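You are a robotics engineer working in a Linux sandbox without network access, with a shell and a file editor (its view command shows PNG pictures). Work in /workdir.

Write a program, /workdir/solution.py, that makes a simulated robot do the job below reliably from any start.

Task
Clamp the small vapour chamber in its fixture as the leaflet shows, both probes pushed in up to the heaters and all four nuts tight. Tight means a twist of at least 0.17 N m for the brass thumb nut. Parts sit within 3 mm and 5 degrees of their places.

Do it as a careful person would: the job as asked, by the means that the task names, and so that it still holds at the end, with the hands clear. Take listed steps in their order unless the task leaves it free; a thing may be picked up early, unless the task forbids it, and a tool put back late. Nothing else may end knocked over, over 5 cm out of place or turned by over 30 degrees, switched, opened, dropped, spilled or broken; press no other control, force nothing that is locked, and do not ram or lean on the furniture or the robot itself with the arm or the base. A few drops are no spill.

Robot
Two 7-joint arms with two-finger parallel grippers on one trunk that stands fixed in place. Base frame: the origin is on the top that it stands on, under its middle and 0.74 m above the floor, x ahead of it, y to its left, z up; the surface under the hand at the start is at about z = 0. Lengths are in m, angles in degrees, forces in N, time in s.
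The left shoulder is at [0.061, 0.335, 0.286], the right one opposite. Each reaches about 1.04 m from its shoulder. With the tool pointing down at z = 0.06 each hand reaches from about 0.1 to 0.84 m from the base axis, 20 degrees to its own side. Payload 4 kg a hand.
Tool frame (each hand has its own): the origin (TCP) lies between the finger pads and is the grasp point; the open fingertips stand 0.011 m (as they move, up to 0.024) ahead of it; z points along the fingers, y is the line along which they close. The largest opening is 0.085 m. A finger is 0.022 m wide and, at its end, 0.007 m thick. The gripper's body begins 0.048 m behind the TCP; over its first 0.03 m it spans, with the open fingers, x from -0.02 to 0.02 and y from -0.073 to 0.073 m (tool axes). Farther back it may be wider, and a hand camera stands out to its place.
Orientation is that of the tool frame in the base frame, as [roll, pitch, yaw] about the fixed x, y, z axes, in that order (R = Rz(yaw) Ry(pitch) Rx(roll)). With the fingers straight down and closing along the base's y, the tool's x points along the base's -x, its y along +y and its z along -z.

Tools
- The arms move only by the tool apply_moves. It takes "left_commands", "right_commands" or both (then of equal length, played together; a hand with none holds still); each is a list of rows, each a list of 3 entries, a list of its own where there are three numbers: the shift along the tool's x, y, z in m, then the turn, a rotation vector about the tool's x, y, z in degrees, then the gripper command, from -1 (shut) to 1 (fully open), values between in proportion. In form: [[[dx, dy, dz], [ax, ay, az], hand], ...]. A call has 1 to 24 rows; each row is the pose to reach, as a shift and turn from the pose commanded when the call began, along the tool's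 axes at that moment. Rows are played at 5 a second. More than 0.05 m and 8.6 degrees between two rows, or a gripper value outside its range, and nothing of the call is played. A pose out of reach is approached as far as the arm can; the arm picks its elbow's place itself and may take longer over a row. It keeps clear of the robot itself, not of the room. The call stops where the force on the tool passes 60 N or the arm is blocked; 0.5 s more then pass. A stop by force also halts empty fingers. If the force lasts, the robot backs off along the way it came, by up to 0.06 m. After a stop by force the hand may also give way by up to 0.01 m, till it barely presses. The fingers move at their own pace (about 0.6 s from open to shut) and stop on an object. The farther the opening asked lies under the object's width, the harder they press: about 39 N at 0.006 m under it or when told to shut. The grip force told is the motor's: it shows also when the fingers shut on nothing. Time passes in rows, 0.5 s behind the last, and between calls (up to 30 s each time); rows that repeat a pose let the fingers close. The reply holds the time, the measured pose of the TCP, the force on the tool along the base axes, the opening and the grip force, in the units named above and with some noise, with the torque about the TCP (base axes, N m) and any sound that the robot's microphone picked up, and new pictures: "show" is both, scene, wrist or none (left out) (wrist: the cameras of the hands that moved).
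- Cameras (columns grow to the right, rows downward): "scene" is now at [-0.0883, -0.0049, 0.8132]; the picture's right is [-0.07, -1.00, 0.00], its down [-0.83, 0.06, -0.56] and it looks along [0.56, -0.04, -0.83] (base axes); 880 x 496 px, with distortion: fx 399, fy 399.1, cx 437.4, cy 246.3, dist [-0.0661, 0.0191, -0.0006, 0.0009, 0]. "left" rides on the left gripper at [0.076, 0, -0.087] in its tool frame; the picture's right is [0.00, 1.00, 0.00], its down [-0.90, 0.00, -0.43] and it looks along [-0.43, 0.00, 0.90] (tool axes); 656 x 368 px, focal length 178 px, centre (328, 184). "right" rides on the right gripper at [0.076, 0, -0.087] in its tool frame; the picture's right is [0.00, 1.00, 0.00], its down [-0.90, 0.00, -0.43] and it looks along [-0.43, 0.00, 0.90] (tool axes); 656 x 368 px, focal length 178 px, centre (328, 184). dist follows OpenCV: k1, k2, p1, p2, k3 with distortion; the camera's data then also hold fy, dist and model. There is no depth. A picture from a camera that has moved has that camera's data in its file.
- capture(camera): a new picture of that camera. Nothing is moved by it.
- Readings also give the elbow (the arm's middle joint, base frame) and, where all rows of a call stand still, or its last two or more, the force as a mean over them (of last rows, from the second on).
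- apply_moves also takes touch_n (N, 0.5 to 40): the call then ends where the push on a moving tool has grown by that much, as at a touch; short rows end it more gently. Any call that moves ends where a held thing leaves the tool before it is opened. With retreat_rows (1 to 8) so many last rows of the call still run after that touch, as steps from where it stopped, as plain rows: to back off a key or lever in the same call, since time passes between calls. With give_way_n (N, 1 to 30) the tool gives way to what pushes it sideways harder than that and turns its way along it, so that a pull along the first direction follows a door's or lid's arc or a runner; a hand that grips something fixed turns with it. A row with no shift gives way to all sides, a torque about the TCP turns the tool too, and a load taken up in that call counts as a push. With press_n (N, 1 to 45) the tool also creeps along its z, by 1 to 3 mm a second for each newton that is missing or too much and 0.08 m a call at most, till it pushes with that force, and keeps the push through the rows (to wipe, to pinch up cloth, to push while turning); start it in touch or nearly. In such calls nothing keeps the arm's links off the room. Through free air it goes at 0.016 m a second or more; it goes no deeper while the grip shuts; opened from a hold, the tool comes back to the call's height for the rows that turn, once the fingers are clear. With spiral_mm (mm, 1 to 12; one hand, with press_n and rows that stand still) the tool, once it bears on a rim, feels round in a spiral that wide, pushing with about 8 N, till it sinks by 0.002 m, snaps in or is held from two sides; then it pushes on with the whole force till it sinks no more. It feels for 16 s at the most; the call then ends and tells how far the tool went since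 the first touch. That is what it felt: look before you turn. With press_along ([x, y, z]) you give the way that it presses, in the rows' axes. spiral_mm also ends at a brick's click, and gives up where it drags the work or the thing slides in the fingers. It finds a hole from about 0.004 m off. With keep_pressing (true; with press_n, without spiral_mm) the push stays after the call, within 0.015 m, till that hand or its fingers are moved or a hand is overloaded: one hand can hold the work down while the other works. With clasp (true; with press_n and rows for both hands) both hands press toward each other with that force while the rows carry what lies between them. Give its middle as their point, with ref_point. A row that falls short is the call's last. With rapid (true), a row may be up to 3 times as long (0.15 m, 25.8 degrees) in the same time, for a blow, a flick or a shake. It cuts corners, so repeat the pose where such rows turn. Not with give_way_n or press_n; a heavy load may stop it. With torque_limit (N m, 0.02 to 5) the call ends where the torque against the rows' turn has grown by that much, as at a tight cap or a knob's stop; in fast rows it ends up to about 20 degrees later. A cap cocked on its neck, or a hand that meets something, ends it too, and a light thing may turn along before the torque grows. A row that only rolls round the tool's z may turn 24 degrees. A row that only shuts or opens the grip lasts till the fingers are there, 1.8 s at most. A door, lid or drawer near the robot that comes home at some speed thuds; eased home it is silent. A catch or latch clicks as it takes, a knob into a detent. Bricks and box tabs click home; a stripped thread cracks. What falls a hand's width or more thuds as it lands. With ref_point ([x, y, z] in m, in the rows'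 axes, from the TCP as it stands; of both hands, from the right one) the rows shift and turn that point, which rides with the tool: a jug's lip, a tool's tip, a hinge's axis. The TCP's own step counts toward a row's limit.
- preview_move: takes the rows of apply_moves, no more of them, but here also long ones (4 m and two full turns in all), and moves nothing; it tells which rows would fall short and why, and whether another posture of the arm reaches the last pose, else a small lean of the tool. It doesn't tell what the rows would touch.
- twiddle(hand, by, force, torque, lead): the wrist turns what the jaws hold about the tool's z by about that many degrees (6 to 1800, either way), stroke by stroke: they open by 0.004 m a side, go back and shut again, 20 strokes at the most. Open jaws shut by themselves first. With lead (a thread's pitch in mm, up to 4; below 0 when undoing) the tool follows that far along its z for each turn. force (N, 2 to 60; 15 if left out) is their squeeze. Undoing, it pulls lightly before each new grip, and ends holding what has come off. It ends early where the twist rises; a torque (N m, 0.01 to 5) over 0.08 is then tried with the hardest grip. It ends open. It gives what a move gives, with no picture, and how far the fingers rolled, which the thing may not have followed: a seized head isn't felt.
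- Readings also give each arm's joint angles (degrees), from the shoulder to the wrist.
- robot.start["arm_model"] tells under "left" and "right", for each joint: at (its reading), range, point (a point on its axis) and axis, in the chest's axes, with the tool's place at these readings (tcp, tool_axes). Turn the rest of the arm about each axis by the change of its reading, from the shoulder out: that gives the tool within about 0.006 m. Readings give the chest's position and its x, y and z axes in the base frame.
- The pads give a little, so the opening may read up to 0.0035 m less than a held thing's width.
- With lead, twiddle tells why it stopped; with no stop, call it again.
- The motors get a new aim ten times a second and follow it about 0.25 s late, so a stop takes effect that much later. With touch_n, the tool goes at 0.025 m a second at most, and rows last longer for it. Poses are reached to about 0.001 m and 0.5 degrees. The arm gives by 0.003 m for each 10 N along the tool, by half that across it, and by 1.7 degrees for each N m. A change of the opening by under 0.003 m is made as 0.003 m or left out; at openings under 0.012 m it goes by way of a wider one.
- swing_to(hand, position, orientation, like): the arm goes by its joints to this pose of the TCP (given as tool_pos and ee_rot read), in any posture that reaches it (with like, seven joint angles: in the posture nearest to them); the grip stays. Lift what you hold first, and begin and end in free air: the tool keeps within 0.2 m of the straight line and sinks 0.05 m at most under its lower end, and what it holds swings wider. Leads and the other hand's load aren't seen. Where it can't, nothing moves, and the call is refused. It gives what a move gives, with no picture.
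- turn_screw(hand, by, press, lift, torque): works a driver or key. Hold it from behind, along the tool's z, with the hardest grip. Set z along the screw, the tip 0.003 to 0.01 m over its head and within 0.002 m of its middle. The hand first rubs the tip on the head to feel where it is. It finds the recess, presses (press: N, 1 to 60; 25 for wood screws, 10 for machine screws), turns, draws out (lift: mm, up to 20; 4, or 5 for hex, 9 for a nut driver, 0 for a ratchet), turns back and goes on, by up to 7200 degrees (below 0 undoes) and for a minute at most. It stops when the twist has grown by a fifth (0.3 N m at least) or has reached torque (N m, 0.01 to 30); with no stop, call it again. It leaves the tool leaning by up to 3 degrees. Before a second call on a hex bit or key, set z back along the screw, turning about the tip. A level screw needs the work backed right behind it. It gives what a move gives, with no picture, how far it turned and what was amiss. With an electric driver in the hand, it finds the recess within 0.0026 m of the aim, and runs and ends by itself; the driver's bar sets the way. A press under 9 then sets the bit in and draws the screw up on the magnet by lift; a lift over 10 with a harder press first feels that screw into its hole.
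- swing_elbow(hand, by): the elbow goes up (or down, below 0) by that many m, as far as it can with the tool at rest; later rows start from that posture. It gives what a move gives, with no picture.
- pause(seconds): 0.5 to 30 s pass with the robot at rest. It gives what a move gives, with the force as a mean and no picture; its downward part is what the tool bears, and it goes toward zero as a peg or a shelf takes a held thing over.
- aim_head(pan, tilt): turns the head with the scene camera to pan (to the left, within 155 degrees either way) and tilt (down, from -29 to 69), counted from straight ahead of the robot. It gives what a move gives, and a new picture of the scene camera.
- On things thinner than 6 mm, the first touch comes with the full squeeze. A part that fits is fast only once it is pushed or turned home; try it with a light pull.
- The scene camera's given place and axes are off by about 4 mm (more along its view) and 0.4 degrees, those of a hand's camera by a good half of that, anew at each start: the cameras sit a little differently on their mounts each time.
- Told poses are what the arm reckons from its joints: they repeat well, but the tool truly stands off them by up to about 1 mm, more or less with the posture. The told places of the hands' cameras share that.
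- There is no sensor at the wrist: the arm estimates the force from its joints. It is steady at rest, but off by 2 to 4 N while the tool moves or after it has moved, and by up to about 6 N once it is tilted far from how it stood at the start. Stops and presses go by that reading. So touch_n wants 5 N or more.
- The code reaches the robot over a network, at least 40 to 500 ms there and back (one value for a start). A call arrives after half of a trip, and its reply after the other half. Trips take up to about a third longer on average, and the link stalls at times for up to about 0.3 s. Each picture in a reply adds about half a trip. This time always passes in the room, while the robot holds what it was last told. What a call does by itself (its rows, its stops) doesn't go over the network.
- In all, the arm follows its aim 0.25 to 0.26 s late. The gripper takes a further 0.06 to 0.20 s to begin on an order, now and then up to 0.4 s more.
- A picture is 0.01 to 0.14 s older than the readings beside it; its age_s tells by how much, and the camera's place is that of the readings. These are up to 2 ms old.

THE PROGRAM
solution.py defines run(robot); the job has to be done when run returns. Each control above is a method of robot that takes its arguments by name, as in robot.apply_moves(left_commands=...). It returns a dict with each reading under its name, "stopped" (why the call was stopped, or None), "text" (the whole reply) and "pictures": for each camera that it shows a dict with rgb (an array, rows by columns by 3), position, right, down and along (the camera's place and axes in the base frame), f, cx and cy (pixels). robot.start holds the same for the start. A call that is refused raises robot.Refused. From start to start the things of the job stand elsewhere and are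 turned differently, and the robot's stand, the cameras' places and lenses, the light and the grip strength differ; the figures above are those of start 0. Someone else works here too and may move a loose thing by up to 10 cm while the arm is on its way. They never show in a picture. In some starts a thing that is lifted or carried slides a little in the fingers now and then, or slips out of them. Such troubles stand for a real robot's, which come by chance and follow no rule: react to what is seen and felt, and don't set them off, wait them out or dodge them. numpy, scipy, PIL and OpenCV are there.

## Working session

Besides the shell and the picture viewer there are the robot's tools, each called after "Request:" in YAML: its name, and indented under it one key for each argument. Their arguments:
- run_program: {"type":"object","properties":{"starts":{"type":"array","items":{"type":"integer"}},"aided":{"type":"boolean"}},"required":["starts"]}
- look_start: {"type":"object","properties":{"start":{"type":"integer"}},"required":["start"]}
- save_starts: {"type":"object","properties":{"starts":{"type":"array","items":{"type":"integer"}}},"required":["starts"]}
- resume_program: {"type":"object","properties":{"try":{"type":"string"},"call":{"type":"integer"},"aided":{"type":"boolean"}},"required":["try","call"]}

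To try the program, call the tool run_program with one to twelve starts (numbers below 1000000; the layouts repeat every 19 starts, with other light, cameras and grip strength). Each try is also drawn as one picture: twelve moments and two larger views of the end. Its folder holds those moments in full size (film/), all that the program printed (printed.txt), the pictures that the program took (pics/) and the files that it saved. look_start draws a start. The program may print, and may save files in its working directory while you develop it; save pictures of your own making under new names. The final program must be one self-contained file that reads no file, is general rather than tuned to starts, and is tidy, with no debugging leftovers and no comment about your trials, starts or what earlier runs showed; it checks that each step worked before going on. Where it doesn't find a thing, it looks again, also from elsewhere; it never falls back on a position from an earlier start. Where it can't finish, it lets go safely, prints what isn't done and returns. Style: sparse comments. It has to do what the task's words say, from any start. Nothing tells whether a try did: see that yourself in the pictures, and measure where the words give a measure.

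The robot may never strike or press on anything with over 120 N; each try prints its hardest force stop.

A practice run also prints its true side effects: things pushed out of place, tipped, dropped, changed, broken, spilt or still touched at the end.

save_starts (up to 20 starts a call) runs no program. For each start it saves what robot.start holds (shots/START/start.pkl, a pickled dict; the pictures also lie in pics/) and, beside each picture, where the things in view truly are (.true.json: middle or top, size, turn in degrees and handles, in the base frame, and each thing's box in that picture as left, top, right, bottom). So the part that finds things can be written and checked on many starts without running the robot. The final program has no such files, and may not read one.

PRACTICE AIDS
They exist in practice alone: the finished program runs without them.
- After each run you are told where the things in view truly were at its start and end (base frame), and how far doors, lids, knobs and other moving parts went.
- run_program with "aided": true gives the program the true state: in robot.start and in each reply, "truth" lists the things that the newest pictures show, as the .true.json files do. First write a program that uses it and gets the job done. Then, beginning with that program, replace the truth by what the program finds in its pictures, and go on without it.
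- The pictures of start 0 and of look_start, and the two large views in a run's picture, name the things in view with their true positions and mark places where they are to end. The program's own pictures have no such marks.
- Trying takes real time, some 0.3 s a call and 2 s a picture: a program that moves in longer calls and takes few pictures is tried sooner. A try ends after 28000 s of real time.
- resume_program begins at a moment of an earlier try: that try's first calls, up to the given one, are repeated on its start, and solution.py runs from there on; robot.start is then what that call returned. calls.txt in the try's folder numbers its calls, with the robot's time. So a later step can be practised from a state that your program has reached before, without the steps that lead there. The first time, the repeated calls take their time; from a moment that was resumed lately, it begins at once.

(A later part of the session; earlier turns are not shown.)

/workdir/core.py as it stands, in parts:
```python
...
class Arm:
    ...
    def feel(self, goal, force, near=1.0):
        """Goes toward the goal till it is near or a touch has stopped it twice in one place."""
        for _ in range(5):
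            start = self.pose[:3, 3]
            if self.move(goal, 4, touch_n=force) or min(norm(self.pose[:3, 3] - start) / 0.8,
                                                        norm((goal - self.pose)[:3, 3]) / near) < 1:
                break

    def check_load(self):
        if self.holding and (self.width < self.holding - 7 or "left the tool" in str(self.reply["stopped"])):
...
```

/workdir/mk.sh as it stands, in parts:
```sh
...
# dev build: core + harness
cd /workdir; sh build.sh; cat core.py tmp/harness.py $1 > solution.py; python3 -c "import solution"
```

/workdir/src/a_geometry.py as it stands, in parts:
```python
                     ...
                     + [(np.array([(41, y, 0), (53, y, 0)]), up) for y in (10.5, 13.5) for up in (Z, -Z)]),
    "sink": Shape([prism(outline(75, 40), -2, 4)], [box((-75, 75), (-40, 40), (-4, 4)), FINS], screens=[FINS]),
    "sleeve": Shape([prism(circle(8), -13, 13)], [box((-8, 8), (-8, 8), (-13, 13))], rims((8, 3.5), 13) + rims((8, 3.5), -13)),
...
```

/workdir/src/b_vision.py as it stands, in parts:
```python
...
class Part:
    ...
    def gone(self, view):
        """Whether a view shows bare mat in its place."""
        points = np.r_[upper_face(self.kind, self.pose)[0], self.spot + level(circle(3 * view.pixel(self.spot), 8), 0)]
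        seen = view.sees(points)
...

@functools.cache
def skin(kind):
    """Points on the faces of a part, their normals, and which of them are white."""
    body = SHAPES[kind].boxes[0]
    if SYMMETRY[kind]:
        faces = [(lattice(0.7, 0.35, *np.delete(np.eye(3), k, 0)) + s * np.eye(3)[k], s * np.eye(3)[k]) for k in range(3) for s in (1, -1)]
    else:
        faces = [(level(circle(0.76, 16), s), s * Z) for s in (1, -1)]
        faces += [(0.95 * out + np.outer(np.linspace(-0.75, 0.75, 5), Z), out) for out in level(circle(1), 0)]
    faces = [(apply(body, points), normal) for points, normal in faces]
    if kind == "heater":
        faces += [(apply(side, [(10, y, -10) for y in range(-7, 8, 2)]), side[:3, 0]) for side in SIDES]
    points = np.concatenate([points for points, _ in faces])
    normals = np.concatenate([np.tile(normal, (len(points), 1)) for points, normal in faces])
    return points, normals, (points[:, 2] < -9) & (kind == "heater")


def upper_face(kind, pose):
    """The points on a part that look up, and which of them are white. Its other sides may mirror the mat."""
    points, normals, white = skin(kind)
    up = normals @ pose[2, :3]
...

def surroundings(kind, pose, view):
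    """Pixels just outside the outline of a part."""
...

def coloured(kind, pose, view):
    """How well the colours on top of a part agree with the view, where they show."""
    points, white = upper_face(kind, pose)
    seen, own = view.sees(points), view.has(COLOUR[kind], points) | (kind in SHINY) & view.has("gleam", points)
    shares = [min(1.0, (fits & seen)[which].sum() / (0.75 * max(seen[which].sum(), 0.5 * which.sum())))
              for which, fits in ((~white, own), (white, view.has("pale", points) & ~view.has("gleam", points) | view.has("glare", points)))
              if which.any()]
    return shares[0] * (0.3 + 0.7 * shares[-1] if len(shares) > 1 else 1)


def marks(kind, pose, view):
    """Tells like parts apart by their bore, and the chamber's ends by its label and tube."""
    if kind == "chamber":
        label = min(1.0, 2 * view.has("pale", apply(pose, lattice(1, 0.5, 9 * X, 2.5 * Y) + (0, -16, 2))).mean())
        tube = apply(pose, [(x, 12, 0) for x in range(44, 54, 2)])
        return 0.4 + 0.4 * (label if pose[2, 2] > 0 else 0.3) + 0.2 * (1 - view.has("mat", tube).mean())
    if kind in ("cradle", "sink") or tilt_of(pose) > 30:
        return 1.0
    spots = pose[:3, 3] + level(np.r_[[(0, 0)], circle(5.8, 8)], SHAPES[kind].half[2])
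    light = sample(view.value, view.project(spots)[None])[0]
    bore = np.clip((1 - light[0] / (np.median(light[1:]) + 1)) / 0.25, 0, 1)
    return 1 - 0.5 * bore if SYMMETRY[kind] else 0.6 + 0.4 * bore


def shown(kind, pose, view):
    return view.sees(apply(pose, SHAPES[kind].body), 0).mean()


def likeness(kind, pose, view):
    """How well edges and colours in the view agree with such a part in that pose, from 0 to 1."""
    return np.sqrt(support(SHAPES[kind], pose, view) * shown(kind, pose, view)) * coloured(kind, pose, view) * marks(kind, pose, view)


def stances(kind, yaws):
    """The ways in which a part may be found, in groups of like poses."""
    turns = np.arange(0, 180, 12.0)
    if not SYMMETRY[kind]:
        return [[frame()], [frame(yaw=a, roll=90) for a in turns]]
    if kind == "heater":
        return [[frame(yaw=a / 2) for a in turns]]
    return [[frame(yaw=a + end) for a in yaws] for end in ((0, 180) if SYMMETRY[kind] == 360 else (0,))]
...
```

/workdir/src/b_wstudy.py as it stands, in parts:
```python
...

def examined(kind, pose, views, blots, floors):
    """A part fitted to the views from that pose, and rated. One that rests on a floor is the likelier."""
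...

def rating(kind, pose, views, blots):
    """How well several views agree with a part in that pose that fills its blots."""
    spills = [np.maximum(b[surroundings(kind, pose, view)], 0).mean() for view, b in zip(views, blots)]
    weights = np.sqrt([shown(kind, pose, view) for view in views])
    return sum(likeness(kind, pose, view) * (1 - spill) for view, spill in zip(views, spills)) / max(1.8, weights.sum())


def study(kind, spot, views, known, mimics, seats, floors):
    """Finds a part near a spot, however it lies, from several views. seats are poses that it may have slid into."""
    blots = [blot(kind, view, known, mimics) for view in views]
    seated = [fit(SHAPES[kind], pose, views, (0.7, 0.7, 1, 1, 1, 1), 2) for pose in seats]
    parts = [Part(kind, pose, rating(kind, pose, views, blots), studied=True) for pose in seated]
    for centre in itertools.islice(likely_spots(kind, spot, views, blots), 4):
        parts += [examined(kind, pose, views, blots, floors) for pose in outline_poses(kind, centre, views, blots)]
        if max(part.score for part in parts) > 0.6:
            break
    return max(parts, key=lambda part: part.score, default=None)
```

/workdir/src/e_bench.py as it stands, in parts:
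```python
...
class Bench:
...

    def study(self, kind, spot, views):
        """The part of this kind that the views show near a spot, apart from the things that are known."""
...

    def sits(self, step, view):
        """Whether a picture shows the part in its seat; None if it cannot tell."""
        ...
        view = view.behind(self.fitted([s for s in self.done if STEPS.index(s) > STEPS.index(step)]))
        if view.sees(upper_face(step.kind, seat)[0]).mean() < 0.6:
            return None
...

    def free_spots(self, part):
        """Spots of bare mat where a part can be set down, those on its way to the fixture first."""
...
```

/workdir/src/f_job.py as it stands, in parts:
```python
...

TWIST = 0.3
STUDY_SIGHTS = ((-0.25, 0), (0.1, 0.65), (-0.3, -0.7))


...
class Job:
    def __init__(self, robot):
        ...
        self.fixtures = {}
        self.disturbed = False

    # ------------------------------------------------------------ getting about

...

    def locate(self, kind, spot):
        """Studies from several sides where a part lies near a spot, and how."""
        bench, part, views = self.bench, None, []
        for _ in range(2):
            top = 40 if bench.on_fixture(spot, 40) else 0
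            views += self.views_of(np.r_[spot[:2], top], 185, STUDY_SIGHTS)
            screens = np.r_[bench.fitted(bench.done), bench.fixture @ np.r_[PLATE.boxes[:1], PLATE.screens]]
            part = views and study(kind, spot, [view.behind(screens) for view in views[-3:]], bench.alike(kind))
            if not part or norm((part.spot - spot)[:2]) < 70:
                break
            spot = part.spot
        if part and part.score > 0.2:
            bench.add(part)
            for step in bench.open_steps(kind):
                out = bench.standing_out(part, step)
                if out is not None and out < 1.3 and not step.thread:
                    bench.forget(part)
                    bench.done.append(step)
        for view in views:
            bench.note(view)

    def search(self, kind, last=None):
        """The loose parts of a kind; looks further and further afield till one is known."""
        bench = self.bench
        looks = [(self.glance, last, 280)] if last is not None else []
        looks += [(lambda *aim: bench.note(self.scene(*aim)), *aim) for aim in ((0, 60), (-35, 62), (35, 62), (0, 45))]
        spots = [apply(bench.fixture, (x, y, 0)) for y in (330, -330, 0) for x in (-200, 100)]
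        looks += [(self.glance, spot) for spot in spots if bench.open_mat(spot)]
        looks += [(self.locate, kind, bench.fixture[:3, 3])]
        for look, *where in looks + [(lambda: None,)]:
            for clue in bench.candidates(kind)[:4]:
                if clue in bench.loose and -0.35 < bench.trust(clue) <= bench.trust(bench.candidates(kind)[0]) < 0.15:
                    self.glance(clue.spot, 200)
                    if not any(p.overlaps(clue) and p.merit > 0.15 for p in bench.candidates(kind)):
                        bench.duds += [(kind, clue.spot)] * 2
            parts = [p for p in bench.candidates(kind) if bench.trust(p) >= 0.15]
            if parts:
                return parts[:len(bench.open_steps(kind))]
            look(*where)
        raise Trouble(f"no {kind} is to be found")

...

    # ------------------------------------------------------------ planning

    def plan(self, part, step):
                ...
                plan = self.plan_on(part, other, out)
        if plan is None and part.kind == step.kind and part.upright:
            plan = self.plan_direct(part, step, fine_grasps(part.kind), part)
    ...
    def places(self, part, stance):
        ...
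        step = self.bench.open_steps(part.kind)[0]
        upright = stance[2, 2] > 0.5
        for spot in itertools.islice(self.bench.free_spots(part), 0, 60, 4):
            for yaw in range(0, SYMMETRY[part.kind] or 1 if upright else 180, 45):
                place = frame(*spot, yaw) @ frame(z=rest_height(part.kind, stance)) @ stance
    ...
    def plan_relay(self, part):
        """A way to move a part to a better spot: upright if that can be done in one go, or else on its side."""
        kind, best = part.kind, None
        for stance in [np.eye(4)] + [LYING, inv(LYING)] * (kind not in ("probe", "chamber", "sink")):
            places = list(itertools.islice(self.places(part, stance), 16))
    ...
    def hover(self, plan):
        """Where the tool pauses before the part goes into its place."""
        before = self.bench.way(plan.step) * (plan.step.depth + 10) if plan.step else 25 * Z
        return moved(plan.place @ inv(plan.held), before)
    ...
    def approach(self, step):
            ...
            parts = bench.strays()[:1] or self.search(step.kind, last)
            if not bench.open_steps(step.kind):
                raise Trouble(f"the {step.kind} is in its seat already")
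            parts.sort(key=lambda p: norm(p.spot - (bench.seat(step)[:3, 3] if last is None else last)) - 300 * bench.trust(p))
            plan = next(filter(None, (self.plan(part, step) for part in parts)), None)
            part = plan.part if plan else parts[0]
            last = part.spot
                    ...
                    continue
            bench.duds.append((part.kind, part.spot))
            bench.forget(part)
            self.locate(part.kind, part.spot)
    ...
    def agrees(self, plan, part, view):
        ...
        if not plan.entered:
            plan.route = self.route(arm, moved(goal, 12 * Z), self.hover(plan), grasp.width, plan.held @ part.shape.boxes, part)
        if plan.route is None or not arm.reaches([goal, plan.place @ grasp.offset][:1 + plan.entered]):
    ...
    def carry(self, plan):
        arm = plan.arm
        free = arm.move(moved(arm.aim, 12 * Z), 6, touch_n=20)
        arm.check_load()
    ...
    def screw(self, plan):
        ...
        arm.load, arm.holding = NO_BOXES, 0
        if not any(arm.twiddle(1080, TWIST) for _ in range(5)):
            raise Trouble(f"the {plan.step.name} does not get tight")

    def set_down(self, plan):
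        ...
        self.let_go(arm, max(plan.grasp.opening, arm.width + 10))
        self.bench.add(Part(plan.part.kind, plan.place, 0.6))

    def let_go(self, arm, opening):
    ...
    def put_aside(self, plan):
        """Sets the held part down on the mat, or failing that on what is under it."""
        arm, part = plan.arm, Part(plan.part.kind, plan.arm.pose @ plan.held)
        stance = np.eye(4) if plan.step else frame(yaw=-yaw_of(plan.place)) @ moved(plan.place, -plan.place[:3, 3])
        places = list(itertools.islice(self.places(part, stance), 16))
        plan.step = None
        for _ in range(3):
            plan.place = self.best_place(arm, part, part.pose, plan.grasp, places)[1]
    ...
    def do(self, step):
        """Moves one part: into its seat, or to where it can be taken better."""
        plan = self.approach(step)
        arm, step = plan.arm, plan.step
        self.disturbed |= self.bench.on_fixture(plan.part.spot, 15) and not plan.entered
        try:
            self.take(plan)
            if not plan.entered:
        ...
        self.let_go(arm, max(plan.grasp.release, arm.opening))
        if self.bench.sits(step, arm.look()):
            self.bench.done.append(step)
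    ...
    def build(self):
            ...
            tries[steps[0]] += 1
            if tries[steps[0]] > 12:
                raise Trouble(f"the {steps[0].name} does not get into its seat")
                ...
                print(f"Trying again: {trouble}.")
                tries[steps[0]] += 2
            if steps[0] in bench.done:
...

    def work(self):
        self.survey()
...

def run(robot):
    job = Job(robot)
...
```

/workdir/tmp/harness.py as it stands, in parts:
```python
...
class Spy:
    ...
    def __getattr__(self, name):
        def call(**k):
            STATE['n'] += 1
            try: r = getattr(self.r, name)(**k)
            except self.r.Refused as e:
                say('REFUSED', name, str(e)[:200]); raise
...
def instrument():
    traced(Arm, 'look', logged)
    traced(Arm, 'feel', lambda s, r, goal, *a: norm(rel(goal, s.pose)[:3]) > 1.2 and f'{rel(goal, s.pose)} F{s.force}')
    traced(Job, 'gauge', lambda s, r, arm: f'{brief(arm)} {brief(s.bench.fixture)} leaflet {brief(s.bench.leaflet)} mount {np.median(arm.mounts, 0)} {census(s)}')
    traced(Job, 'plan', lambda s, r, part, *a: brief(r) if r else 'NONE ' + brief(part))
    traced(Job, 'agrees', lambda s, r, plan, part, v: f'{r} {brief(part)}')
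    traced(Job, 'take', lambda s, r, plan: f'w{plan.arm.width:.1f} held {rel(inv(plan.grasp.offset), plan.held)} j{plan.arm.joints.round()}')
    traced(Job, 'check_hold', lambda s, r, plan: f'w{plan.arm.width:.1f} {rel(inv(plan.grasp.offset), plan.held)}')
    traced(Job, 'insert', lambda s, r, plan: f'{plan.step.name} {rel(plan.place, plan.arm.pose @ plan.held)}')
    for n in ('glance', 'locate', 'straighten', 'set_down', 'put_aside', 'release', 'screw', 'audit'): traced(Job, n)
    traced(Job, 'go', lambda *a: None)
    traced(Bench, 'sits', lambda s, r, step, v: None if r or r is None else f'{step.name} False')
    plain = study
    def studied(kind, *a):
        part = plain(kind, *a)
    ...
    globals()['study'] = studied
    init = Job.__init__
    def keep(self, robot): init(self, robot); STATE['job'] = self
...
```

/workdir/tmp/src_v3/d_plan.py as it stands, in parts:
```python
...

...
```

View /workdir/tmp/a.png

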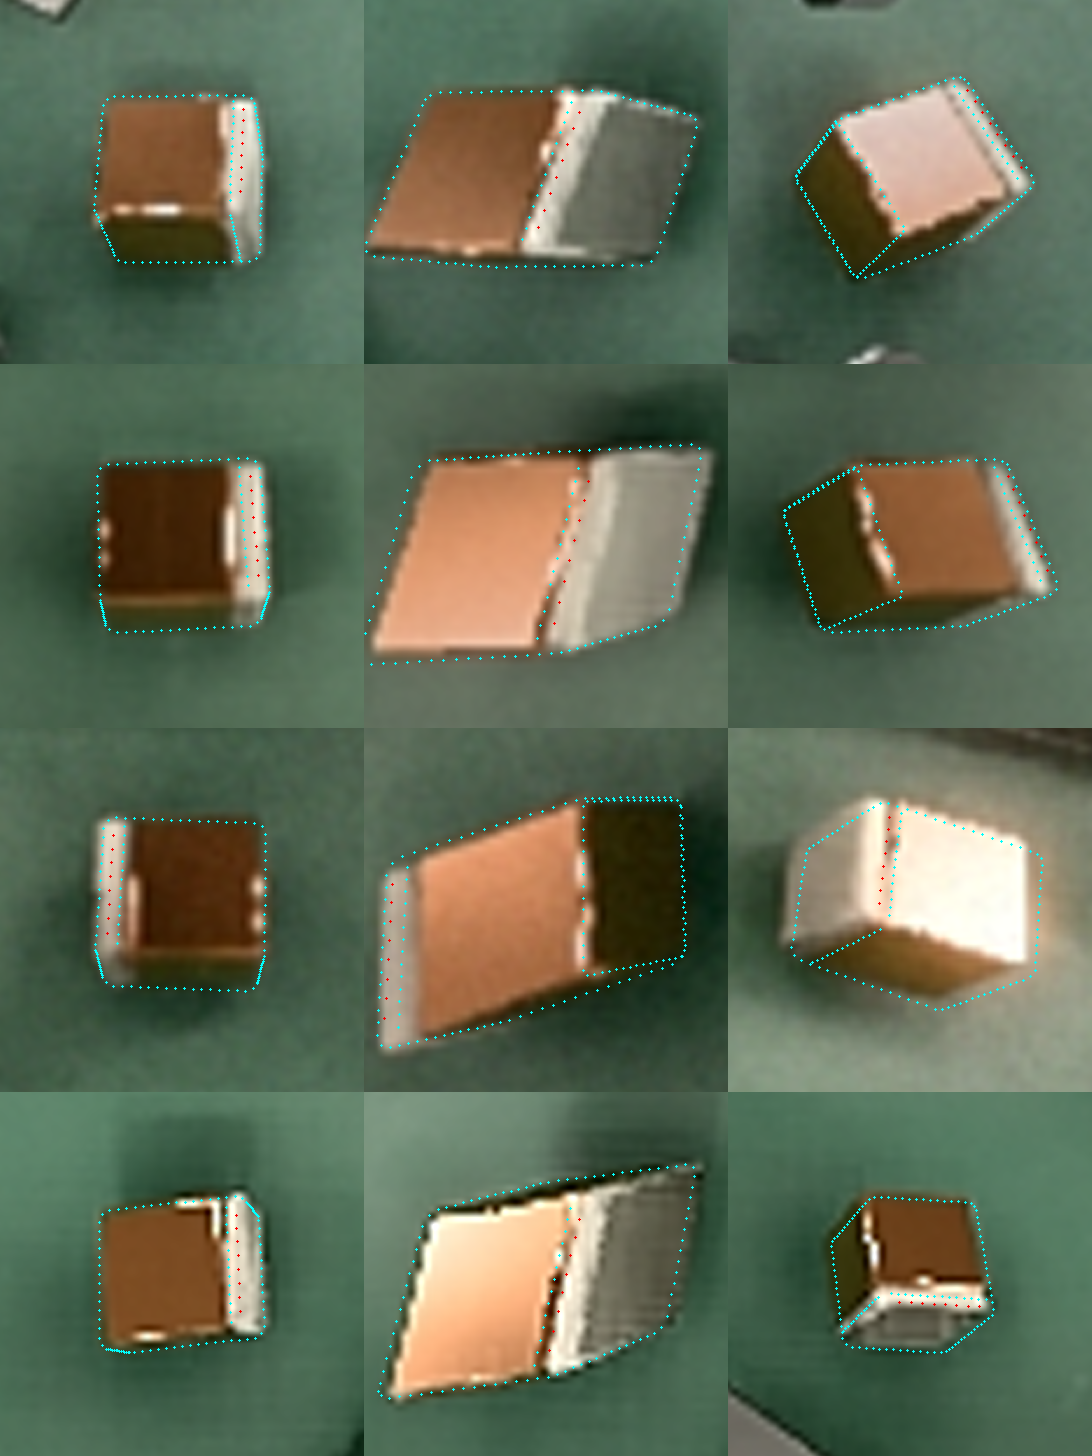

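```bash
cd /workdir && python3 - <<'E'
p='src/a_geometry.py'; s=open(p).read()
s=s.replace("prism(outline(75, 40), -2, 4)","prism(outline(75, 40), -4, 4)")
open(p,'w').write(s)

p='src/b_vision.py'; s=open(p).read()
a=s.index('@functools.cache\ndef skin'); b=s.index('def surroundings')
s=s[:a]+'''@functools.cache
def skin(kind):
    """Points on the faces of a part's body, and their normals."""
    if SYMMETRY[kind]:
        faces = [(lattice(0.7, 0.35, *np.delete(np.eye(3), k, 0)) + s * np.eye(3)[k], s * np.eye(3)[k]) for k in range(3) for s in (1, -1)]
    else:
        faces = [(level(circle(0.76, 16), s), s * Z) for s in (1, -1)]
        faces += [(0.95 * out + np.outer(np.linspace(-0.75, 0.75, 5), Z), out) for out in level(circle(1), 0)]
    return (np.concatenate([apply(SHAPES[kind].boxes[0], points) for points, _ in faces]),
            np.concatenate([np.tile(normal, (len(points), 1)) for points, normal in faces]))


def upper_face(kind, pose):
    """The points on a part that look up. Its other sides may mirror the mat."""
    points, normals = skin(kind)
    up = normals @ pose[2, :3]
    return apply(pose, points[up > 0.85 * up.max()])


'''+s[b:]
s=s.replace("upper_face(self.kind, self.pose)[0]","upper_face(self.kind, self.pose)")
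a=s.index('def coloured'); b=s.index('def shown')
s=s[:a]+'''def coloured(kind, pose, view):
    """How well the colour on top of a part agrees with the view, where it shows."""
    points = upper_face(kind, pose)
    seen, own = view.sees(points), view.has(COLOUR[kind], points) | (kind in SHINY) & view.has("gleam", points)
    if kind == "heater" and pose[2, 2] < -0.7:
        own = view.has("pale", points)
    return min(1.0, (own & seen).sum() / (0.75 * max(seen.sum(), 0.5 * len(seen))))


def base_mark(pose, view):
    """Whether a white strip shows along the top of a heater just where it lies on its side and has its base."""
    up = np.abs(pose[2, :3]).argmax()
    strips = {}
    for out, sense in itertools.product(np.delete(np.arange(3), up), (1, -1)):
        a, b, c = np.eye(3)[[up, out, 3 - up - out]]
        line = 1.5 * Z + 9.7 * np.sign(pose[2, up]) * a + np.outer(np.arange(-7, 8, 2), c)
        white = np.max([view.has("pale", apply(pose, line + sense * far * b)) for far in (11.2, 12)], 0)
        strips[out, sense] = white.mean()
    base = strips.pop((2, -1), 1)
    return (0.4 + 0.6 * base) * (1 - 0.5 * max(strips.values()) ** 2)


def hollow(middle, radius, view):
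    """How much darker a spot on a level face is than a ring around it, from 0 to 1."""
    light = sample(view.value, view.project(middle + level(np.r_[[(0, 0)], circle(radius, 8)], 0))[None])[0]
    return np.clip((1 - light[0] / (np.median(light[1:]) + 1)) / 0.25, 0, 1)


def marks(kind, pose, view):
    """Tells like parts and stances apart by their bores, pockets, base, label and tube."""
    if kind == "chamber":
        label = min(1.0, 2 * view.has("pale", apply(pose, lattice(1, 0.5, 9 * X, 2.5 * Y) + (0, -16, 2))).mean())
        tube = apply(pose, [(x, 12, 0) for x in range(44, 54, 2)])
        return 0.4 + 0.4 * (label if pose[2, 2] > 0 else 0.3) + 0.2 * (1 - view.has("mat", tube).mean())
    mark = base_mark(pose, view) if kind == "heater" and pose[2, 2] > -0.7 else 1.0
    if kind == "sink" or tilt_of(pose) > 30:
        return mark
    top = SHAPES[kind].half[2] * Z
    if kind == "cradle":
        hole = np.mean([hollow(apply(pose, x * X) + top, 17, view) for x in POCKETS])
        return 0.7 + 0.3 * hole if pose[2, 2] > 0 else 1 - 0.5 * hole
    hole = hollow(pose[:3, 3] + top, 5.5, view)
    return mark * (1 - 0.5 * hole if SYMMETRY[kind] else 0.6 + 0.4 * hole)


'''+s[b:]
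open(p,'w').write(s)

p='src/e_bench.py'; s=open(p).read()
s=s.replace("upper_face(step.kind, seat)[0])","upper_face(step.kind, seat))")
open(p,'w').write(s)

p='src/b_wstudy.py'; s=open(p).read()
a=s.index('def examined'); b=s.index('def study')
s=s[:a]+'''def rating(kind, pose, views, blots):
    """How well several views agree with a part in about that pose that fills its blots."""
    total = 0.0
    for view, b in zip(views, blots):
        near = fit(SHAPES[kind], pose, [view], (0.5, 0.5, 0, 0, 0, 0), 1.5)
        total += likeness(kind, near, view) * (1 - np.maximum(b[surroundings(kind, near, view)], 0).mean())
    return total / max(1.8, sum(np.sqrt(shown(kind, pose, view)) for view in views))


def examined(kind, pose, views, blots, floors):
    """A part fitted to the views from that pose, and rated. One that rests on a floor is the likelier."""
    square = resting(kind, pose)
    pose = fit(SHAPES[kind], pose, views, (4, 4, 4, 12 * (not square), 12 * (not square), 12))
    score, heights = rating(kind, pose, views, blots), pose[2, 3] - rest_height(kind, pose) - floors
    lift = heights[np.abs(heights).argmin()]
    if square and abs(lift) < 3.5:
        pose = moved(pose, -lift * Z)
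    else:
        score *= 0.85 if heights[0] > -3 else 0.6
    return Part(kind, nearest_twin(kind, pose, np.eye(4)), score, studied=True)


'''+s[b:]
open(p,'w').write(s)
E
sh build.sh; python3 tmp/st.py 016_start4 016_start18 016_start0:208,218
```

```text
016_start4 57 cradle s0.92 F[-150.   71.    9.] tilt0 | true F[-151.   71.    8.] tilt0 err0.8 2s 
016_start4 101 heater s0.79 F[108. 152.  12.] tilt1 | true F[107. 152.  11.] tilt0 err0.8 1s 
016_start4 171 heater s0.74 F[ 62. 125.  10.] tilt90 | true F[ 62. 125.   9.] tilt90 err1.1 1s 
016_start4 210 heater s0.61 F[96. 68. 10.] tilt90 | true F[96. 68.  9.] tilt90 err0.8 1s 
016_start4 219 heater s0.86 F[96. 68. 10.] tilt90 | true F[96. 68.  9.] tilt90 err0.7 1s 
016_start4 245 heater s0.82 F[87. 70. 10.] tilt90 | true F[87. 70.  9.] tilt90 err0.9 1s 
016_start4 254 heater s0.86 F[87. 70. 10.] tilt90 | true F[87. 70.  9.] tilt90 err0.9 1s 
016_start4 283 heater s0.86 F[88. 69. 10.] tilt90 | true F[88. 68.  9.] tilt90 err0.8 1s 
016_start4 335 heater s0.83 F[100.  59.  10.] tilt90 | true F[100.  58.   9.] tilt90 err0.9 1s 
016_start4 378 heater s0.84 F[98. 58. 10.] tilt90 | true F[98. 59.  9.] tilt90 err1.5 1s 
016_start4 388 heater s0.46 F[98. 58. 10.] tilt90 | true F[98. 59.  9.] tilt90 err1.9 4s 
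016_start4 414 heater s0.77 F[98. 56. 10.] tilt90 | true F[98. 56.  9.] tilt90 err0.9 1s 
016_start18 79 heater s0.90 F[ 89. 197.  10.] tilt90 | true F[ 90. 198.   9.] tilt90 err1.3 1s 
016_start18 88 heater s0.29 F[ 2. 22. 30.] tilt1 | true F[ 90. 198.   9.] tilt90 err197.3 5s BAD
016_start18 183 heater s0.88 F[-144.   -1.   10.] tilt90 | true F[-144.   -0.   10.] tilt90 err0.7 1s 
016_start18 234 heater s0.66 F[-141.   -3.   10.] tilt90 | true F[-141.   -1.   10.] tilt90 err1.4 1s 
016_start18 243 heater s0.84 F[-140.   -2.   10.] tilt90 | true F[-141.   -1.   10.] tilt90 err1.0 1s 
016_start18 263 heater s0.88 F[-141.   -4.   10.] tilt90 | true F[-141.   -4.   10.] tilt90 err0.6 1s 
016_start18 307 heater s0.89 F[-139.  -22.   10.] tilt90 | true F[-139.  -22.    9.] tilt90 err1.1 1s 
016_start18 316 heater s0.82 F[-140.  -23.   10.] tilt90 | true F[-139.  -22.    9.] tilt90 err1.8 1s 
016_start18 349 heater s0.87 F[-141.  -23.   10.] tilt90 | true F[-141.  -22.   10.] tilt90 err1.0 1s 
016_start0 208 sink s0.94 F[206. 277.   4.] tilt0 | true F[206. 278.  15.] tilt0 err0.9 2s 
016_start0 218 sink s0.93 F[206. 277.   4.] tilt0 | true F[206. 278.  15.] tilt0 err0.8 2s 
```

```bash
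cd /workdir && W=330 ./tr.sh 016_start6 270 420 | grep -E "twiddle|screw|audit" | head -24; sed -n 1,3p runs/016_start6/calls.txt; ls runs/016_start6
```

```text
 297  465.3   . twiddle None {'fingers rolled': 980.0, 'strokes': 6} [0.3421, 0.0724, 0.1114] [-0.8, 0.7, 1.1] [0.21, 0.01, 0.11] 0.0372
 298  536.6   . twiddle None {'fingers rolled': 900.0, 'strokes': 6} [0.3421, 0.0736, 0.1092] [0.0, -1.3, 1.4] [0.46, -0.06, 0.07] 0.0372
 299  574.6   . twiddle the twist at the wrist rose to the torque asked for {'fingers rolled': 270.0, 'strokes': 4} [0.3424, 0.0727, 0.1082] [-1.4, -0.2, 0.7] [0.17, -0.34, -0.13] 0.0372
 299  574.6 screw <L c3.6 nut[456.5  72.9   8.5] y0 t0 s0.84 p1.0 w25 t0,0 nut 1> -> None 
 323  665.4   . twiddle None {'fingers rolled': 970.0, 'strokes': 6} [0.3983, -0.0515, 0.1125] [-0.7, 1.4, 2.0] [-0.11, -0.25, 0.05] 0.0372
 324  738.6   . twiddle None {'fingers rolled': 900.0, 'strokes': 6} [0.3986, -0.0508, 0.1102] [-2.5, -1.3, 1.0] [0.31, -0.46, 0.09] 0.0372
 325  776.6   . twiddle the twist at the wrist rose to the torque asked for {'fingers rolled': 270.0, 'strokes': 4} [0.3982, -0.051, 0.1094] [-0.2, -0.1, 0.4] [0.26, -0.11, 0.03] 0.0364
 325  776.6 screw <L c5.1 nut[ 207.7 -126.8    8.5] y0 t0 s0.83 p1.0 w25 t0,0 nut 2> -> None 
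 350  869.2   . twiddle None {'fingers rolled': 870.0, 'strokes': 6} [0.3976, 0.0724, 0.113] [-0.9, -0.4, -1.5] [-0.02, -0.06, 0.01] 0.0372
 351  940.8   . twiddle None {'fingers rolled': 900.0, 'strokes': 6} [0.3974, 0.0725, 0.111] [0.1, 1.3, -0.6] [-0.31, -0.07, -0.02] 0.0372
 352  989.6   . twiddle the twist at the wrist rose to the torque asked for {'fingers rolled': 373.0, 'strokes': 5} [0.3977, 0.0723, 0.1104] [-1.6, -2.4, -1.0] [0.2, -0.16, 0.06] 0.0372
 352  989.6 screw <R c5.0 nut[ 496.7 -317.8    8.5] y0 t0 s0.84 p0.9 w25 t0,0 nut 3> -> None 
 372 1076.6   . twiddle None {'fingers rolled': 980.0, 'strokes': 6} [0.3416, -0.0518, 0.1129] [0.2, -1.5, -0.2] [0.18, -0.02, -0.01] 0.0376
 373 1148.3   . twiddle None {'fingers rolled': 900.0, 'strokes': 6} [0.3418, -0.051, 0.1103] [0.1, -1.5, -0.1] [0.14, 0.06, -0.06] 0.0372
 374 1186.2   . twiddle the twist at the wrist rose to the torque asked for {'fingers rolled': 270.0, 'strokes': 4} [0.3416, -0.0516, 0.1093] [-0.3, -0.9, 0.0] [0.1, -0.01, 0.05] 0.0372
 374 1186.2 screw <R c3.6 nut[ 361.7 -364.9    8.5] y0 t0 s0.80 p0.9 w25 t0,0 nut 4> -> None 
 388 1213.0   . twiddle the twist at the wrist rose to the torque asked for {'fingers rolled': 17.0, 'strokes': 2} [0.3417, 0.0728, 0.1089] [-0.8, -0.5, 1.0] [0.08, -0.12, 0.0] 0.0372
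 388 1213.0 screw <R c2.9 nut[341.4  72.9  87.5] y-0 t0 s0.33 p1.0S w25 t0,0 nut 1 ENTERED> -> None 
 401 1235.8   . twiddle the twist at the wrist rose to the torque asked for {'fingers rolled': 1.0, 'strokes': 2} [0.3977, -0.0515, 0.1082] [-1.4, -3.1, 0.4] [0.33, -0.25, 0.02] 0.0372
 401 1235.8 screw <R c2.2 nut[397.8 -51.1  87.4] y-0 t0 s0.69 p0.9S w25 t0,0 nut 2 ENTERED> -> None 
 415 1259.8   . twiddle the twist at the wrist rose to the torque asked for {'fingers rolled': 1.0, 'strokes': 2} [0.3975, 0.0719, 0.1091] [0.1, 0.1, 0.7] [-0.11, 0.06, 0.02] 0.0372
 415 1259.8 screw <R c2.9 nut[397.8  72.7  87.5] y0 t0 s0.44 p0.9S w25 t0,0 nut 3 ENTERED> -> None 
1 1.0 s apply_moves
2 2.1 s apply_moves
3 2.2 s preview_move
calls.txt
film
film.png
log.pkl
pics
printed.txt
solution.py
trace.txt
```

```bash
cd /workdir && python3 - <<'E'
p='src/d_plan.py'; s=open(p).read()
s=s.replace('"sink": [(0, (0, 0, 10), 49), (90, (0, 0, 10), 76)]','"sink": [(0, (0, 0, 10), 50), (90, (0, 0, 10), 80)]')
s=s.replace("step, margin, floor = (22, 10, 33) if len(load)","step, margin, floor = (22, 10, LIFT) if len(load)")
s=s.replace("STAND_OFF = 48\n","STAND_OFF = 48\nLIFT = 10\n")
s=s.replace('''        flats = FINS if kind == "sink" else shape.boxes[0]
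        if not SYMMETRY[kind] and not roll:
            flats = box((-2, 2), (-2, 2), (-shape.half[2], shape.half[2]))
''','''        flats = FINS if kind == "sink" else shape.boxes[0]
        if not SYMMETRY[kind]:
            flats = np.diag([5, 5, shape.half[2], 1]) if roll else flats @ np.diag([0.2, 0.2, 1, 1])
''')
s=s.replace("spot = flats[:3, 3] + y * Y + axes @","spot = flats[:3, 3] + y * Y + axes @")
s=s.replace("range(-180, 180, 15)):","[*range(-180, 180, 15), 8, -8]):")
open(p,'w').write(s)

p='src/e_bench.py'; s=open(p).read()
a=s.index('    def sits'); b=s.index('    def free_spots')
s=s[:a]+'''    def sits(self, step, views):
        """Whether pictures show the part in its seat; None if they cannot tell."""
        seat, shape = self.seat(step), SHAPES[step.kind]
        views = [view.behind(self.fitted(s for s in self.done if STEPS.index(s) > STEPS.index(step))) for view in views]
        views = [view for view in views if view.sees(upper_face(step.kind, seat)).mean() > 0.6]
        if not views:
            return None
        pose = fit(shape, seat, views, (1.5, 1.5, 1.5 * (len(views) > 1), 0, 0, 1.5), 2)
        return max(support(shape, pose, view) for view in views) > 0.3 and norm((pose - seat)[:3, 3]) < 2.7

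'''+s[b:]
open(p,'w').write(s)

p='src/f_job.py'; s=open(p).read()
a=s.index('    def locate'); b=s.index('    # ------------------------------------------------------------ planning')
s=s[:a]+'''    def locate(self, kind, spot):
        """Studies from several sides where a part lies near a spot, and how."""
        bench, best, views = self.bench, Part(kind, frame(), 0.25), []
        for _ in range(2):
            fresh = self.views_of(np.r_[spot[:2], 40 * bench.on_fixture(spot, 40)], 185, STUDY_SIGHTS)
            views += fresh
            part = bench.study(kind, spot, fresh) if fresh else None
            if part is None or part.score < 0.15:
                break
            best = part if part.score > best.score - 0.1 * best.studied else best
            if norm((part.spot - spot)[:2]) < 70:
                break
            spot = part.spot
        if best.studied:
            bench.add(best)
            for step in bench.open_steps(kind):
                out = bench.standing_out(best, step)
                if out is not None and out < 1.3 and best.score > 0.4 and not step.thread:
                    bench.forget(best)
                    bench.done.append(step)
        for view in views:
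            bench.note(view)

    def follow(self, clue):
        """Looks closely at what may be a part, and takes it for none if it still does not show as one."""
        bench = self.bench
        for look, *where in ((self.glance, clue.spot, 200), (self.locate, clue.kind, clue.spot)):
            look(*where)
            merits = [p.merit for p in bench.candidates(clue.kind) if p.overlaps(clue)]
            if not merits or max(merits) > 0.15:
                return
        bench.duds += [(clue.kind, clue.spot)] * 2

    def search(self, kind, last=None):
        """The loose parts of a kind; looks further and further afield till one is known."""
        bench, wanted = self.bench, len(self.bench.open_steps(kind))
        looks = [(self.glance, last, 280)] if last is not None else []
        looks += [(lambda *aim: bench.note(self.scene(*aim)), *aim) for aim in ((0, 60), (-35, 62), (35, 62), (0, 45))]
        spots = [apply(bench.fixture, (x, y, 0)) for y in (330, -330, 0) for x in (-200, 100)]
        spots = [spot for spot in spots if bench.open_mat(spot)]
        looks += [(self.glance, spot) for spot in spots]
        looks += [(self.locate, kind, spot) for spot in [apply(bench.fixture, -23 * X)] + spots]
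        for look, *where in looks + [(lambda: None,)]:
            for clue in bench.candidates(kind)[:4]:
                if clue in bench.loose and -0.35 < bench.trust(clue) <= bench.trust(bench.candidates(kind)[0]) < 0.15:
                    self.follow(clue)
            parts = [p for p in bench.candidates(kind) if bench.trust(p) >= 0.15]
            if parts or len(bench.open_steps(kind)) < wanted:
                return parts[:len(bench.open_steps(kind))]
            look(*where)
        bench.duds = []
        raise Trouble(f"no {kind} is to be found")

    def audit(self):
        """Looks whether all that was fitted is still in its seat, and where the rest has gone."""
        bench = self.bench
        views = self.views_of(apply(bench.fixture, (-23, 0, 40)), 200, STUDY_SIGHTS)
        for step in [step for step in bench.done[::-1] if bench.sits(step, views) is False]:
            print(f"The {step.name} is not seen in its seat.")
            bench.done.remove(step)
            self.locate(step.kind, bench.seat(step)[:3, 3])
        self.disturbed = False

'''+s[b:]
s=s.replace("if plan is None and part.kind == step.kind and part.upright:","if plan is None and part.kind == step.kind and part.upright and part.on_mat:")
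s=s.replace('''        upright = stance[2, 2] > 0.5
        for spot in itertools.islice(self.bench.free_spots(part), 0, 60, 4):
            for yaw in range(0, SYMMETRY[part.kind] or 1 if upright else 180, 45):''','''        upright = stance[2, 2] > 0.99
        for spot in itertools.islice(self.bench.free_spots(part), 0, 60, 4):
            for yaw in range(0, SYMMETRY[part.kind] or 1 if upright else 360, 45):''')
s=s.replace('''        """A way to move a part to a better spot: upright if that can be done in one go, or else on its side."""
        kind, best = part.kind, None
        for stance in [np.eye(4)] + [LYING, inv(LYING)] * (kind not in ("probe", "chamber", "sink")):''','''        """A way to move a part to a better spot: upright if that can be done in one go, or else nearer to that."""
        kind, best = part.kind, None
        halfway = [frame(roll=90)] if kind in ("heater", "sleeve", "nut") else [frame(pitch=a) for a in (60, -60) if part.pose[2, 2] < 0]
        for stance in [np.eye(4)] + halfway:''')
s=s.replace('''            if not bench.open_steps(step.kind):
                raise Trouble(f"the {step.kind} is in its seat already")
''','''            if step in bench.done or not parts:
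                return None
''')
s=s.replace('''            plan = next(filter(None, (self.plan(part, step) for part in parts)), None)
''','''            sure = [part for part in parts if part.studied or part.upright and part.on_mat]
            plan = next(filter(None, (self.plan(part, step) for part in sure)), None)
''')
s=s.replace('''            bench.duds.append((part.kind, part.spot))
            bench.forget(part)''','''            bench.duds += [(part.kind, part.spot)] * (part in sure)
            bench.forget(part)''')
s=s.replace("plan.route = self.route(arm, moved(goal, 12 * Z)","plan.route = self.route(arm, moved(goal, LIFT * Z)")
s=s.replace("free = arm.move(moved(arm.aim, 12 * Z), 6, touch_n=20)","free = arm.move(moved(arm.aim, LIFT * Z), 5, touch_n=20)")
s=s.replace("if plan.step else 25 * Z","if plan.step else LIFT * Z")
s=s.replace('''        if not any(arm.twiddle(1080, TWIST) for _ in range(5)):
            raise Trouble(f"the {plan.step.name} does not get tight")
''','''        for _ in range(5):
            tight = arm.twiddle(1080, TWIST)
            self.taken_up = max(self.taken_up, arm.reply.get("fingers rolled", 0))
            if tight:
                return
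        raise Trouble(f"the {plan.step.name} does not get tight")
''')
s=s.replace('''        self.bench.add(Part(plan.part.kind, plan.place, 0.6))
''','''        if plan.part.studied:
            self.locate(plan.part.kind, plan.place[:3, 3])
        else:
            self.bench.add(Part(plan.part.kind, plan.place, 0.6))
''')
s=s.replace("arm, part = plan.arm, Part(plan.part.kind, plan.arm.pose @ plan.held)\n","arm, part = plan.arm, Part(plan.part.kind, plan.arm.pose @ plan.held, studied=True)\n")
s=s.replace("        plan.step = None\n        for _ in range(3):","        plan.part, plan.step = part, None\n        for _ in range(3):")
s=s.replace('''        plan = self.approach(step)
        arm, step = plan.arm, plan.step
''','''        plan = self.approach(step)
        if plan is None:
            return
        arm, step = plan.arm, plan.step
''')
s=s.replace("if self.bench.sits(step, arm.look()):","if self.bench.sits(step, [arm.look()]):")
s=s.replace("if tries[steps[0]] > 12:","if tries[steps[0]] > PATIENCE:").replace("tries[steps[0]] += 2","tries[steps[0]] += PATIENCE // 4")
s=s.replace("TWIST = 0.3\n","TWIST = 0.3\nPATIENCE = 36\n")
s=s.replace("        self.disturbed = False\n\n    # ------------------------------------------------------------ getting about","        self.disturbed, self.taken_up = False, 0.0\n\n    # ------------------------------------------------------------ getting about")
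a=s.index('    def work'); b=s.index('def run(robot)')
s=s[:a]+'''    def retighten(self):
        """Goes round the nuts till none turns any more, since each one that is drawn down eases the others."""
        for _ in range(3):
            self.taken_up = 0.0
            for step in STEPS:
                if step.thread:
                    self.bench.done.remove(step)
                    self.bench.add(Part(step.kind, self.bench.seat(step), 0.5, studied=True))
                    self.build()
            if self.taken_up < 8:
                break

    def work(self):
        self.survey()
        self.build()
        self.retighten()
        self.audit()
        self.build()


'''+s[b:]
open(p,'w').write(s)

p='tmp/harness.py'; s=open(p).read()
a=s.index("    plain = study\n"); b=s.index("    init = Job.__init__")
s=s[:a]+'''    def studied(s, part, kind, spot, views):
        F = lambda c: apply(inv(s.fixture), c).round()
        near = [f"{F(np.multiply(t['centre'], 1000))}t{t['tilt']}" for t in STATE['reply'].get('truth') or [] if t['name'].endswith(kind) and norm(np.multiply(t['centre'], 1000)[:2] - spot[:2]) < 200]
        mid = part and apply(part.pose, dict(probe=(24, 0, 0), chamber=(7, 0, 0), sink=(0, 0, 12)).get(kind, (0, 0, 0)))
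        return f'{kind} {spot} ' + (f'F{F(mid)}t{np.degrees(np.arccos(np.clip(part.pose[2, 2], -1, 1))):.0f} s{part.score:.2f}' if part else 'NONE') + ' TRUTH ' + ' '.join(near)
    traced(Bench, 'study', studied)
'''+s[b:]
s=s.replace("            try: r = getattr(self.r, name)(**k)\n","            try: r = STATE.get('inject', lambda r, name, k: None)(self.r, name, k) or getattr(self.r, name)(**k)\n")
s=s.replace("for n in ('glance', 'locate', 'straighten', 'set_down', 'put_aside', 'release', 'screw', 'audit'): traced(Job, n)","for n in ('glance', 'follow', 'straighten', 'audit'): traced(Job, n)\n    for n in ('set_down', 'put_aside', 'screw'): traced(Job, n, lambda *a: '.')")
s=s.replace("traced(Job, 'check_hold', lambda s, r, plan: f'w{plan.arm.width:.1f} {rel(inv(plan.grasp.offset), plan.held)}')","traced(Job, 'check_hold', lambda s, r, plan: norm(rel(inv(plan.grasp.offset), plan.held)) > 1.2 and f'w{plan.arm.width:.1f} {rel(inv(plan.grasp.offset), plan.held)}')")
s=s.replace("traced(Job, 'agrees', lambda s, r, plan, part, v: f'{r} {brief(part)}')","traced(Job, 'agrees', lambda s, r, plan, part, v: (not r or part.score < 0.6) and f'{r} {brief(part)}')")
s=s.replace("norm(rel(goal, s.pose)[:3]) > 1.2 and","norm(rel(goal, s.pose)[:3]) > 4.2 and")
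open(p,'w').write(s)

p='tmp/st.py'; s=open(p).read()
a=s.index("        if len(w)>3 and w[2]=='study':"); b=s.index("def truth_of")
s=s[:a]+'''        if len(w)>3 and w[2]=='study':
            import re
            n=int(w[0]); es=[e for e in L if (out[-1][0] if out else 0)<e['n']<=n][-3:]; es=[e for e in es if 'locate' in e['tag']]
            out.append([n,es,w[3].split('[')[0],np.array(re.findall(r'-?[\\d.]+',line.split('[')[1].split(']')[0]),float)])
    return [c for c in out if c[2] in NEEDED and c[1] and all(e['file'] for e in c[1])]
'''+s[b:]
open(p,'w').write(s)
E
cat > tmp/inject.py <<'E'

CHANCE, PHASES = 0.5, ('route', 'end', 'end', 'hover', 'hover', 'push')
def inject(robot, name, k):
    drop = STATE.get('drop')
    if name != 'apply_moves' or not drop: return None
    arm, key = drop['arm'], drop['arm'].side + '_commands'
    if not arm.holding: STATE['drop'] = None; return None
    if key not in k: return None
    names, fr = [], sys._getframe()
    while fr: names.append(fr.f_code.co_name); fr = fr.f_back
    rows, rng, phase = k[key], STATE['rng'], drop['phase']
    if phase in ('route', 'end') and 'go' in names and 'settle' not in names:
        if drop['row'] >= len(rows): drop['row'] -= len(rows); return None
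        at = drop['row']
    elif phase == 'hover' and 'settle' in names and 'insert' in names: at = 0
    elif phase == 'push' and 'push' in names: at = int(rng.integers(0, max(1, len(rows) // 2)))
    else: return None
    STATE['drop'] = None
    grip = float(min(1, 2 * (arm.holding + 8) / 85 - 1))
    rows = [[a, b, grip if n >= max(0, at - 1) else g] for n, (a, b, g) in enumerate(rows[:at + 2])]
    robot.apply_moves(**{**k, key: rows + rows[-1:] * (len(rows) < 2)})
    r = dict(robot.apply_moves(**{key: [[[0, 0, 0], [0, 0, 0], -1]] * 2}))
    r['stopped'] = f'INJECTED {phase}: left the tool'
    return r
plain_carry = Job.carry
def carry(self, plan):
    rng = STATE.setdefault('rng', np.random.default_rng(int(abs(self.bench.fixture[0, 3]) * 1e4) % 100000))
    key = plan.step.name if plan.step else None
    count = STATE.setdefault('drops', collections.Counter())
    if plan.step and count[key] < 2 and rng.random() < CHANCE:
        count[key] += 1
        phase, n = PHASES[rng.integers(len(PHASES))], len(plan.route)
        STATE['drop'] = dict(arm=plan.arm, phase=phase, row=int(rng.integers(0, n) if phase == 'route' else rng.integers(max(0, n - 5), n)))
    plain_carry(self, plan)
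Job.carry = carry
STATE['inject'] = inject
E
sed -i 's/Bench.sits=lambda \*a:True/Bench.sits=lambda *a:True/' tmp/mock.py; sh mk.sh tmp/inject.py; (python3 tmp/mock.py 0 13 > tmp/m1.txt 2>&1 &) ; python3 tmp/mock.py 4 18; sleep 20; cat tmp/m1.txt
```

```text
layout 4 15
LOCATE chamber [382.85 221.95  14.  ]
layout 0 15
   heater [925. -48.] left cost 19.3 tilt 45.0 45.0 w 20 to [665. 105.  12.] rows 15
   audit views 3
   robot 460 cpu 17
layout 13 15
LOCATE chamber [258.03  49.39  10.  ]
Traceback (most recent call last):
  File "/workdir/tmp/mock.py", line 63, in <module>
    j.build(); print('   audit views',len(j.views_of(apply(j.bench.fixture, (-23, 0, 40)), 200, STUDY_SIGHTS))); j.park()
    ~~~~~~~^^
  File "/workdir/core.py", line 1843, in build
    self.do(steps[0])
    ~~~~~~~^^^^^^^^^^
  File "/workdir/core.py", line 1808, in do
    plan = self.approach(step)
  File "/workdir/core.py", line 1643, in approach
    parts = bench.strays()[:1] or self.search(step.kind, last)
                                  ~~~~~~~~~~~^^^^^^^^^^^^^^^^^
  File "/workdir/core.py", line 1543, in search
    look(*where)
    ~~~~^^^^^^^^
  File "/workdir/core.py", line 1531, in <lambda>
    looks += [(lambda *aim: bench.note(self.scene(*aim)), *aim) for aim in ((0, 60), (-35, 62), (35, 62), (0, 45))]
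                                       ~~~~~~~~~~^^^^^^
  File "/workdir/core.py", line 1430, in scene
    reply = self.robot.capture(camera="scene") if pan is None else self.robot.aim_head(pan=pan, tilt=tilt)
                                                                   ^^^^^^^^^^^^^^^^^^^
AttributeError: 'Fake' object has no attribute 'aim_head'Traceback (most recent call last):
  File "/workdir/tmp/mock.py", line 63, in <module>
    j.build(); print('   audit views',len(j.views_of(apply(j.bench.fixture, (-23, 0, 40)), 200, STUDY_SIGHTS))); j.park()
    ~~~~~~~^^
  File "/workdir/core.py", line 1843, in build
    self.do(steps[0])
    ~~~~~~~^^^^^^^^^^
  File "/workdir/core.py", line 1808, in do
    plan = self.approach(step)
  File "/workdir/core.py", line 1643, in approach
    parts = bench.strays()[:1] or self.search(step.kind, last)
                                  ~~~~~~~~~~~^^^^^^^^^^^^^^^^^
  File "/workdir/core.py", line 1543, in search
    look(*where)
    ~~~~^^^^^^^^
  File "/workdir/core.py", line 1531, in <lambda>
    looks += [(lambda *aim: bench.note(self.scene(*aim)), *aim) for aim in ((0, 60), (-35, 62), (35, 62), (0, 45))]
                                       ~~~~~~~~~~^^^^^^
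  File "/workdir/core.py", line 1430, in scene
    reply = self.robot.capture(camera="scene") if pan is None else self.robot.aim_head(pan=pan, tilt=tilt)
                                                                   ^^^^^^^^^^^^^^^^^^^
AttributeError: 'Fake' object has no attribute 'aim_head'
```

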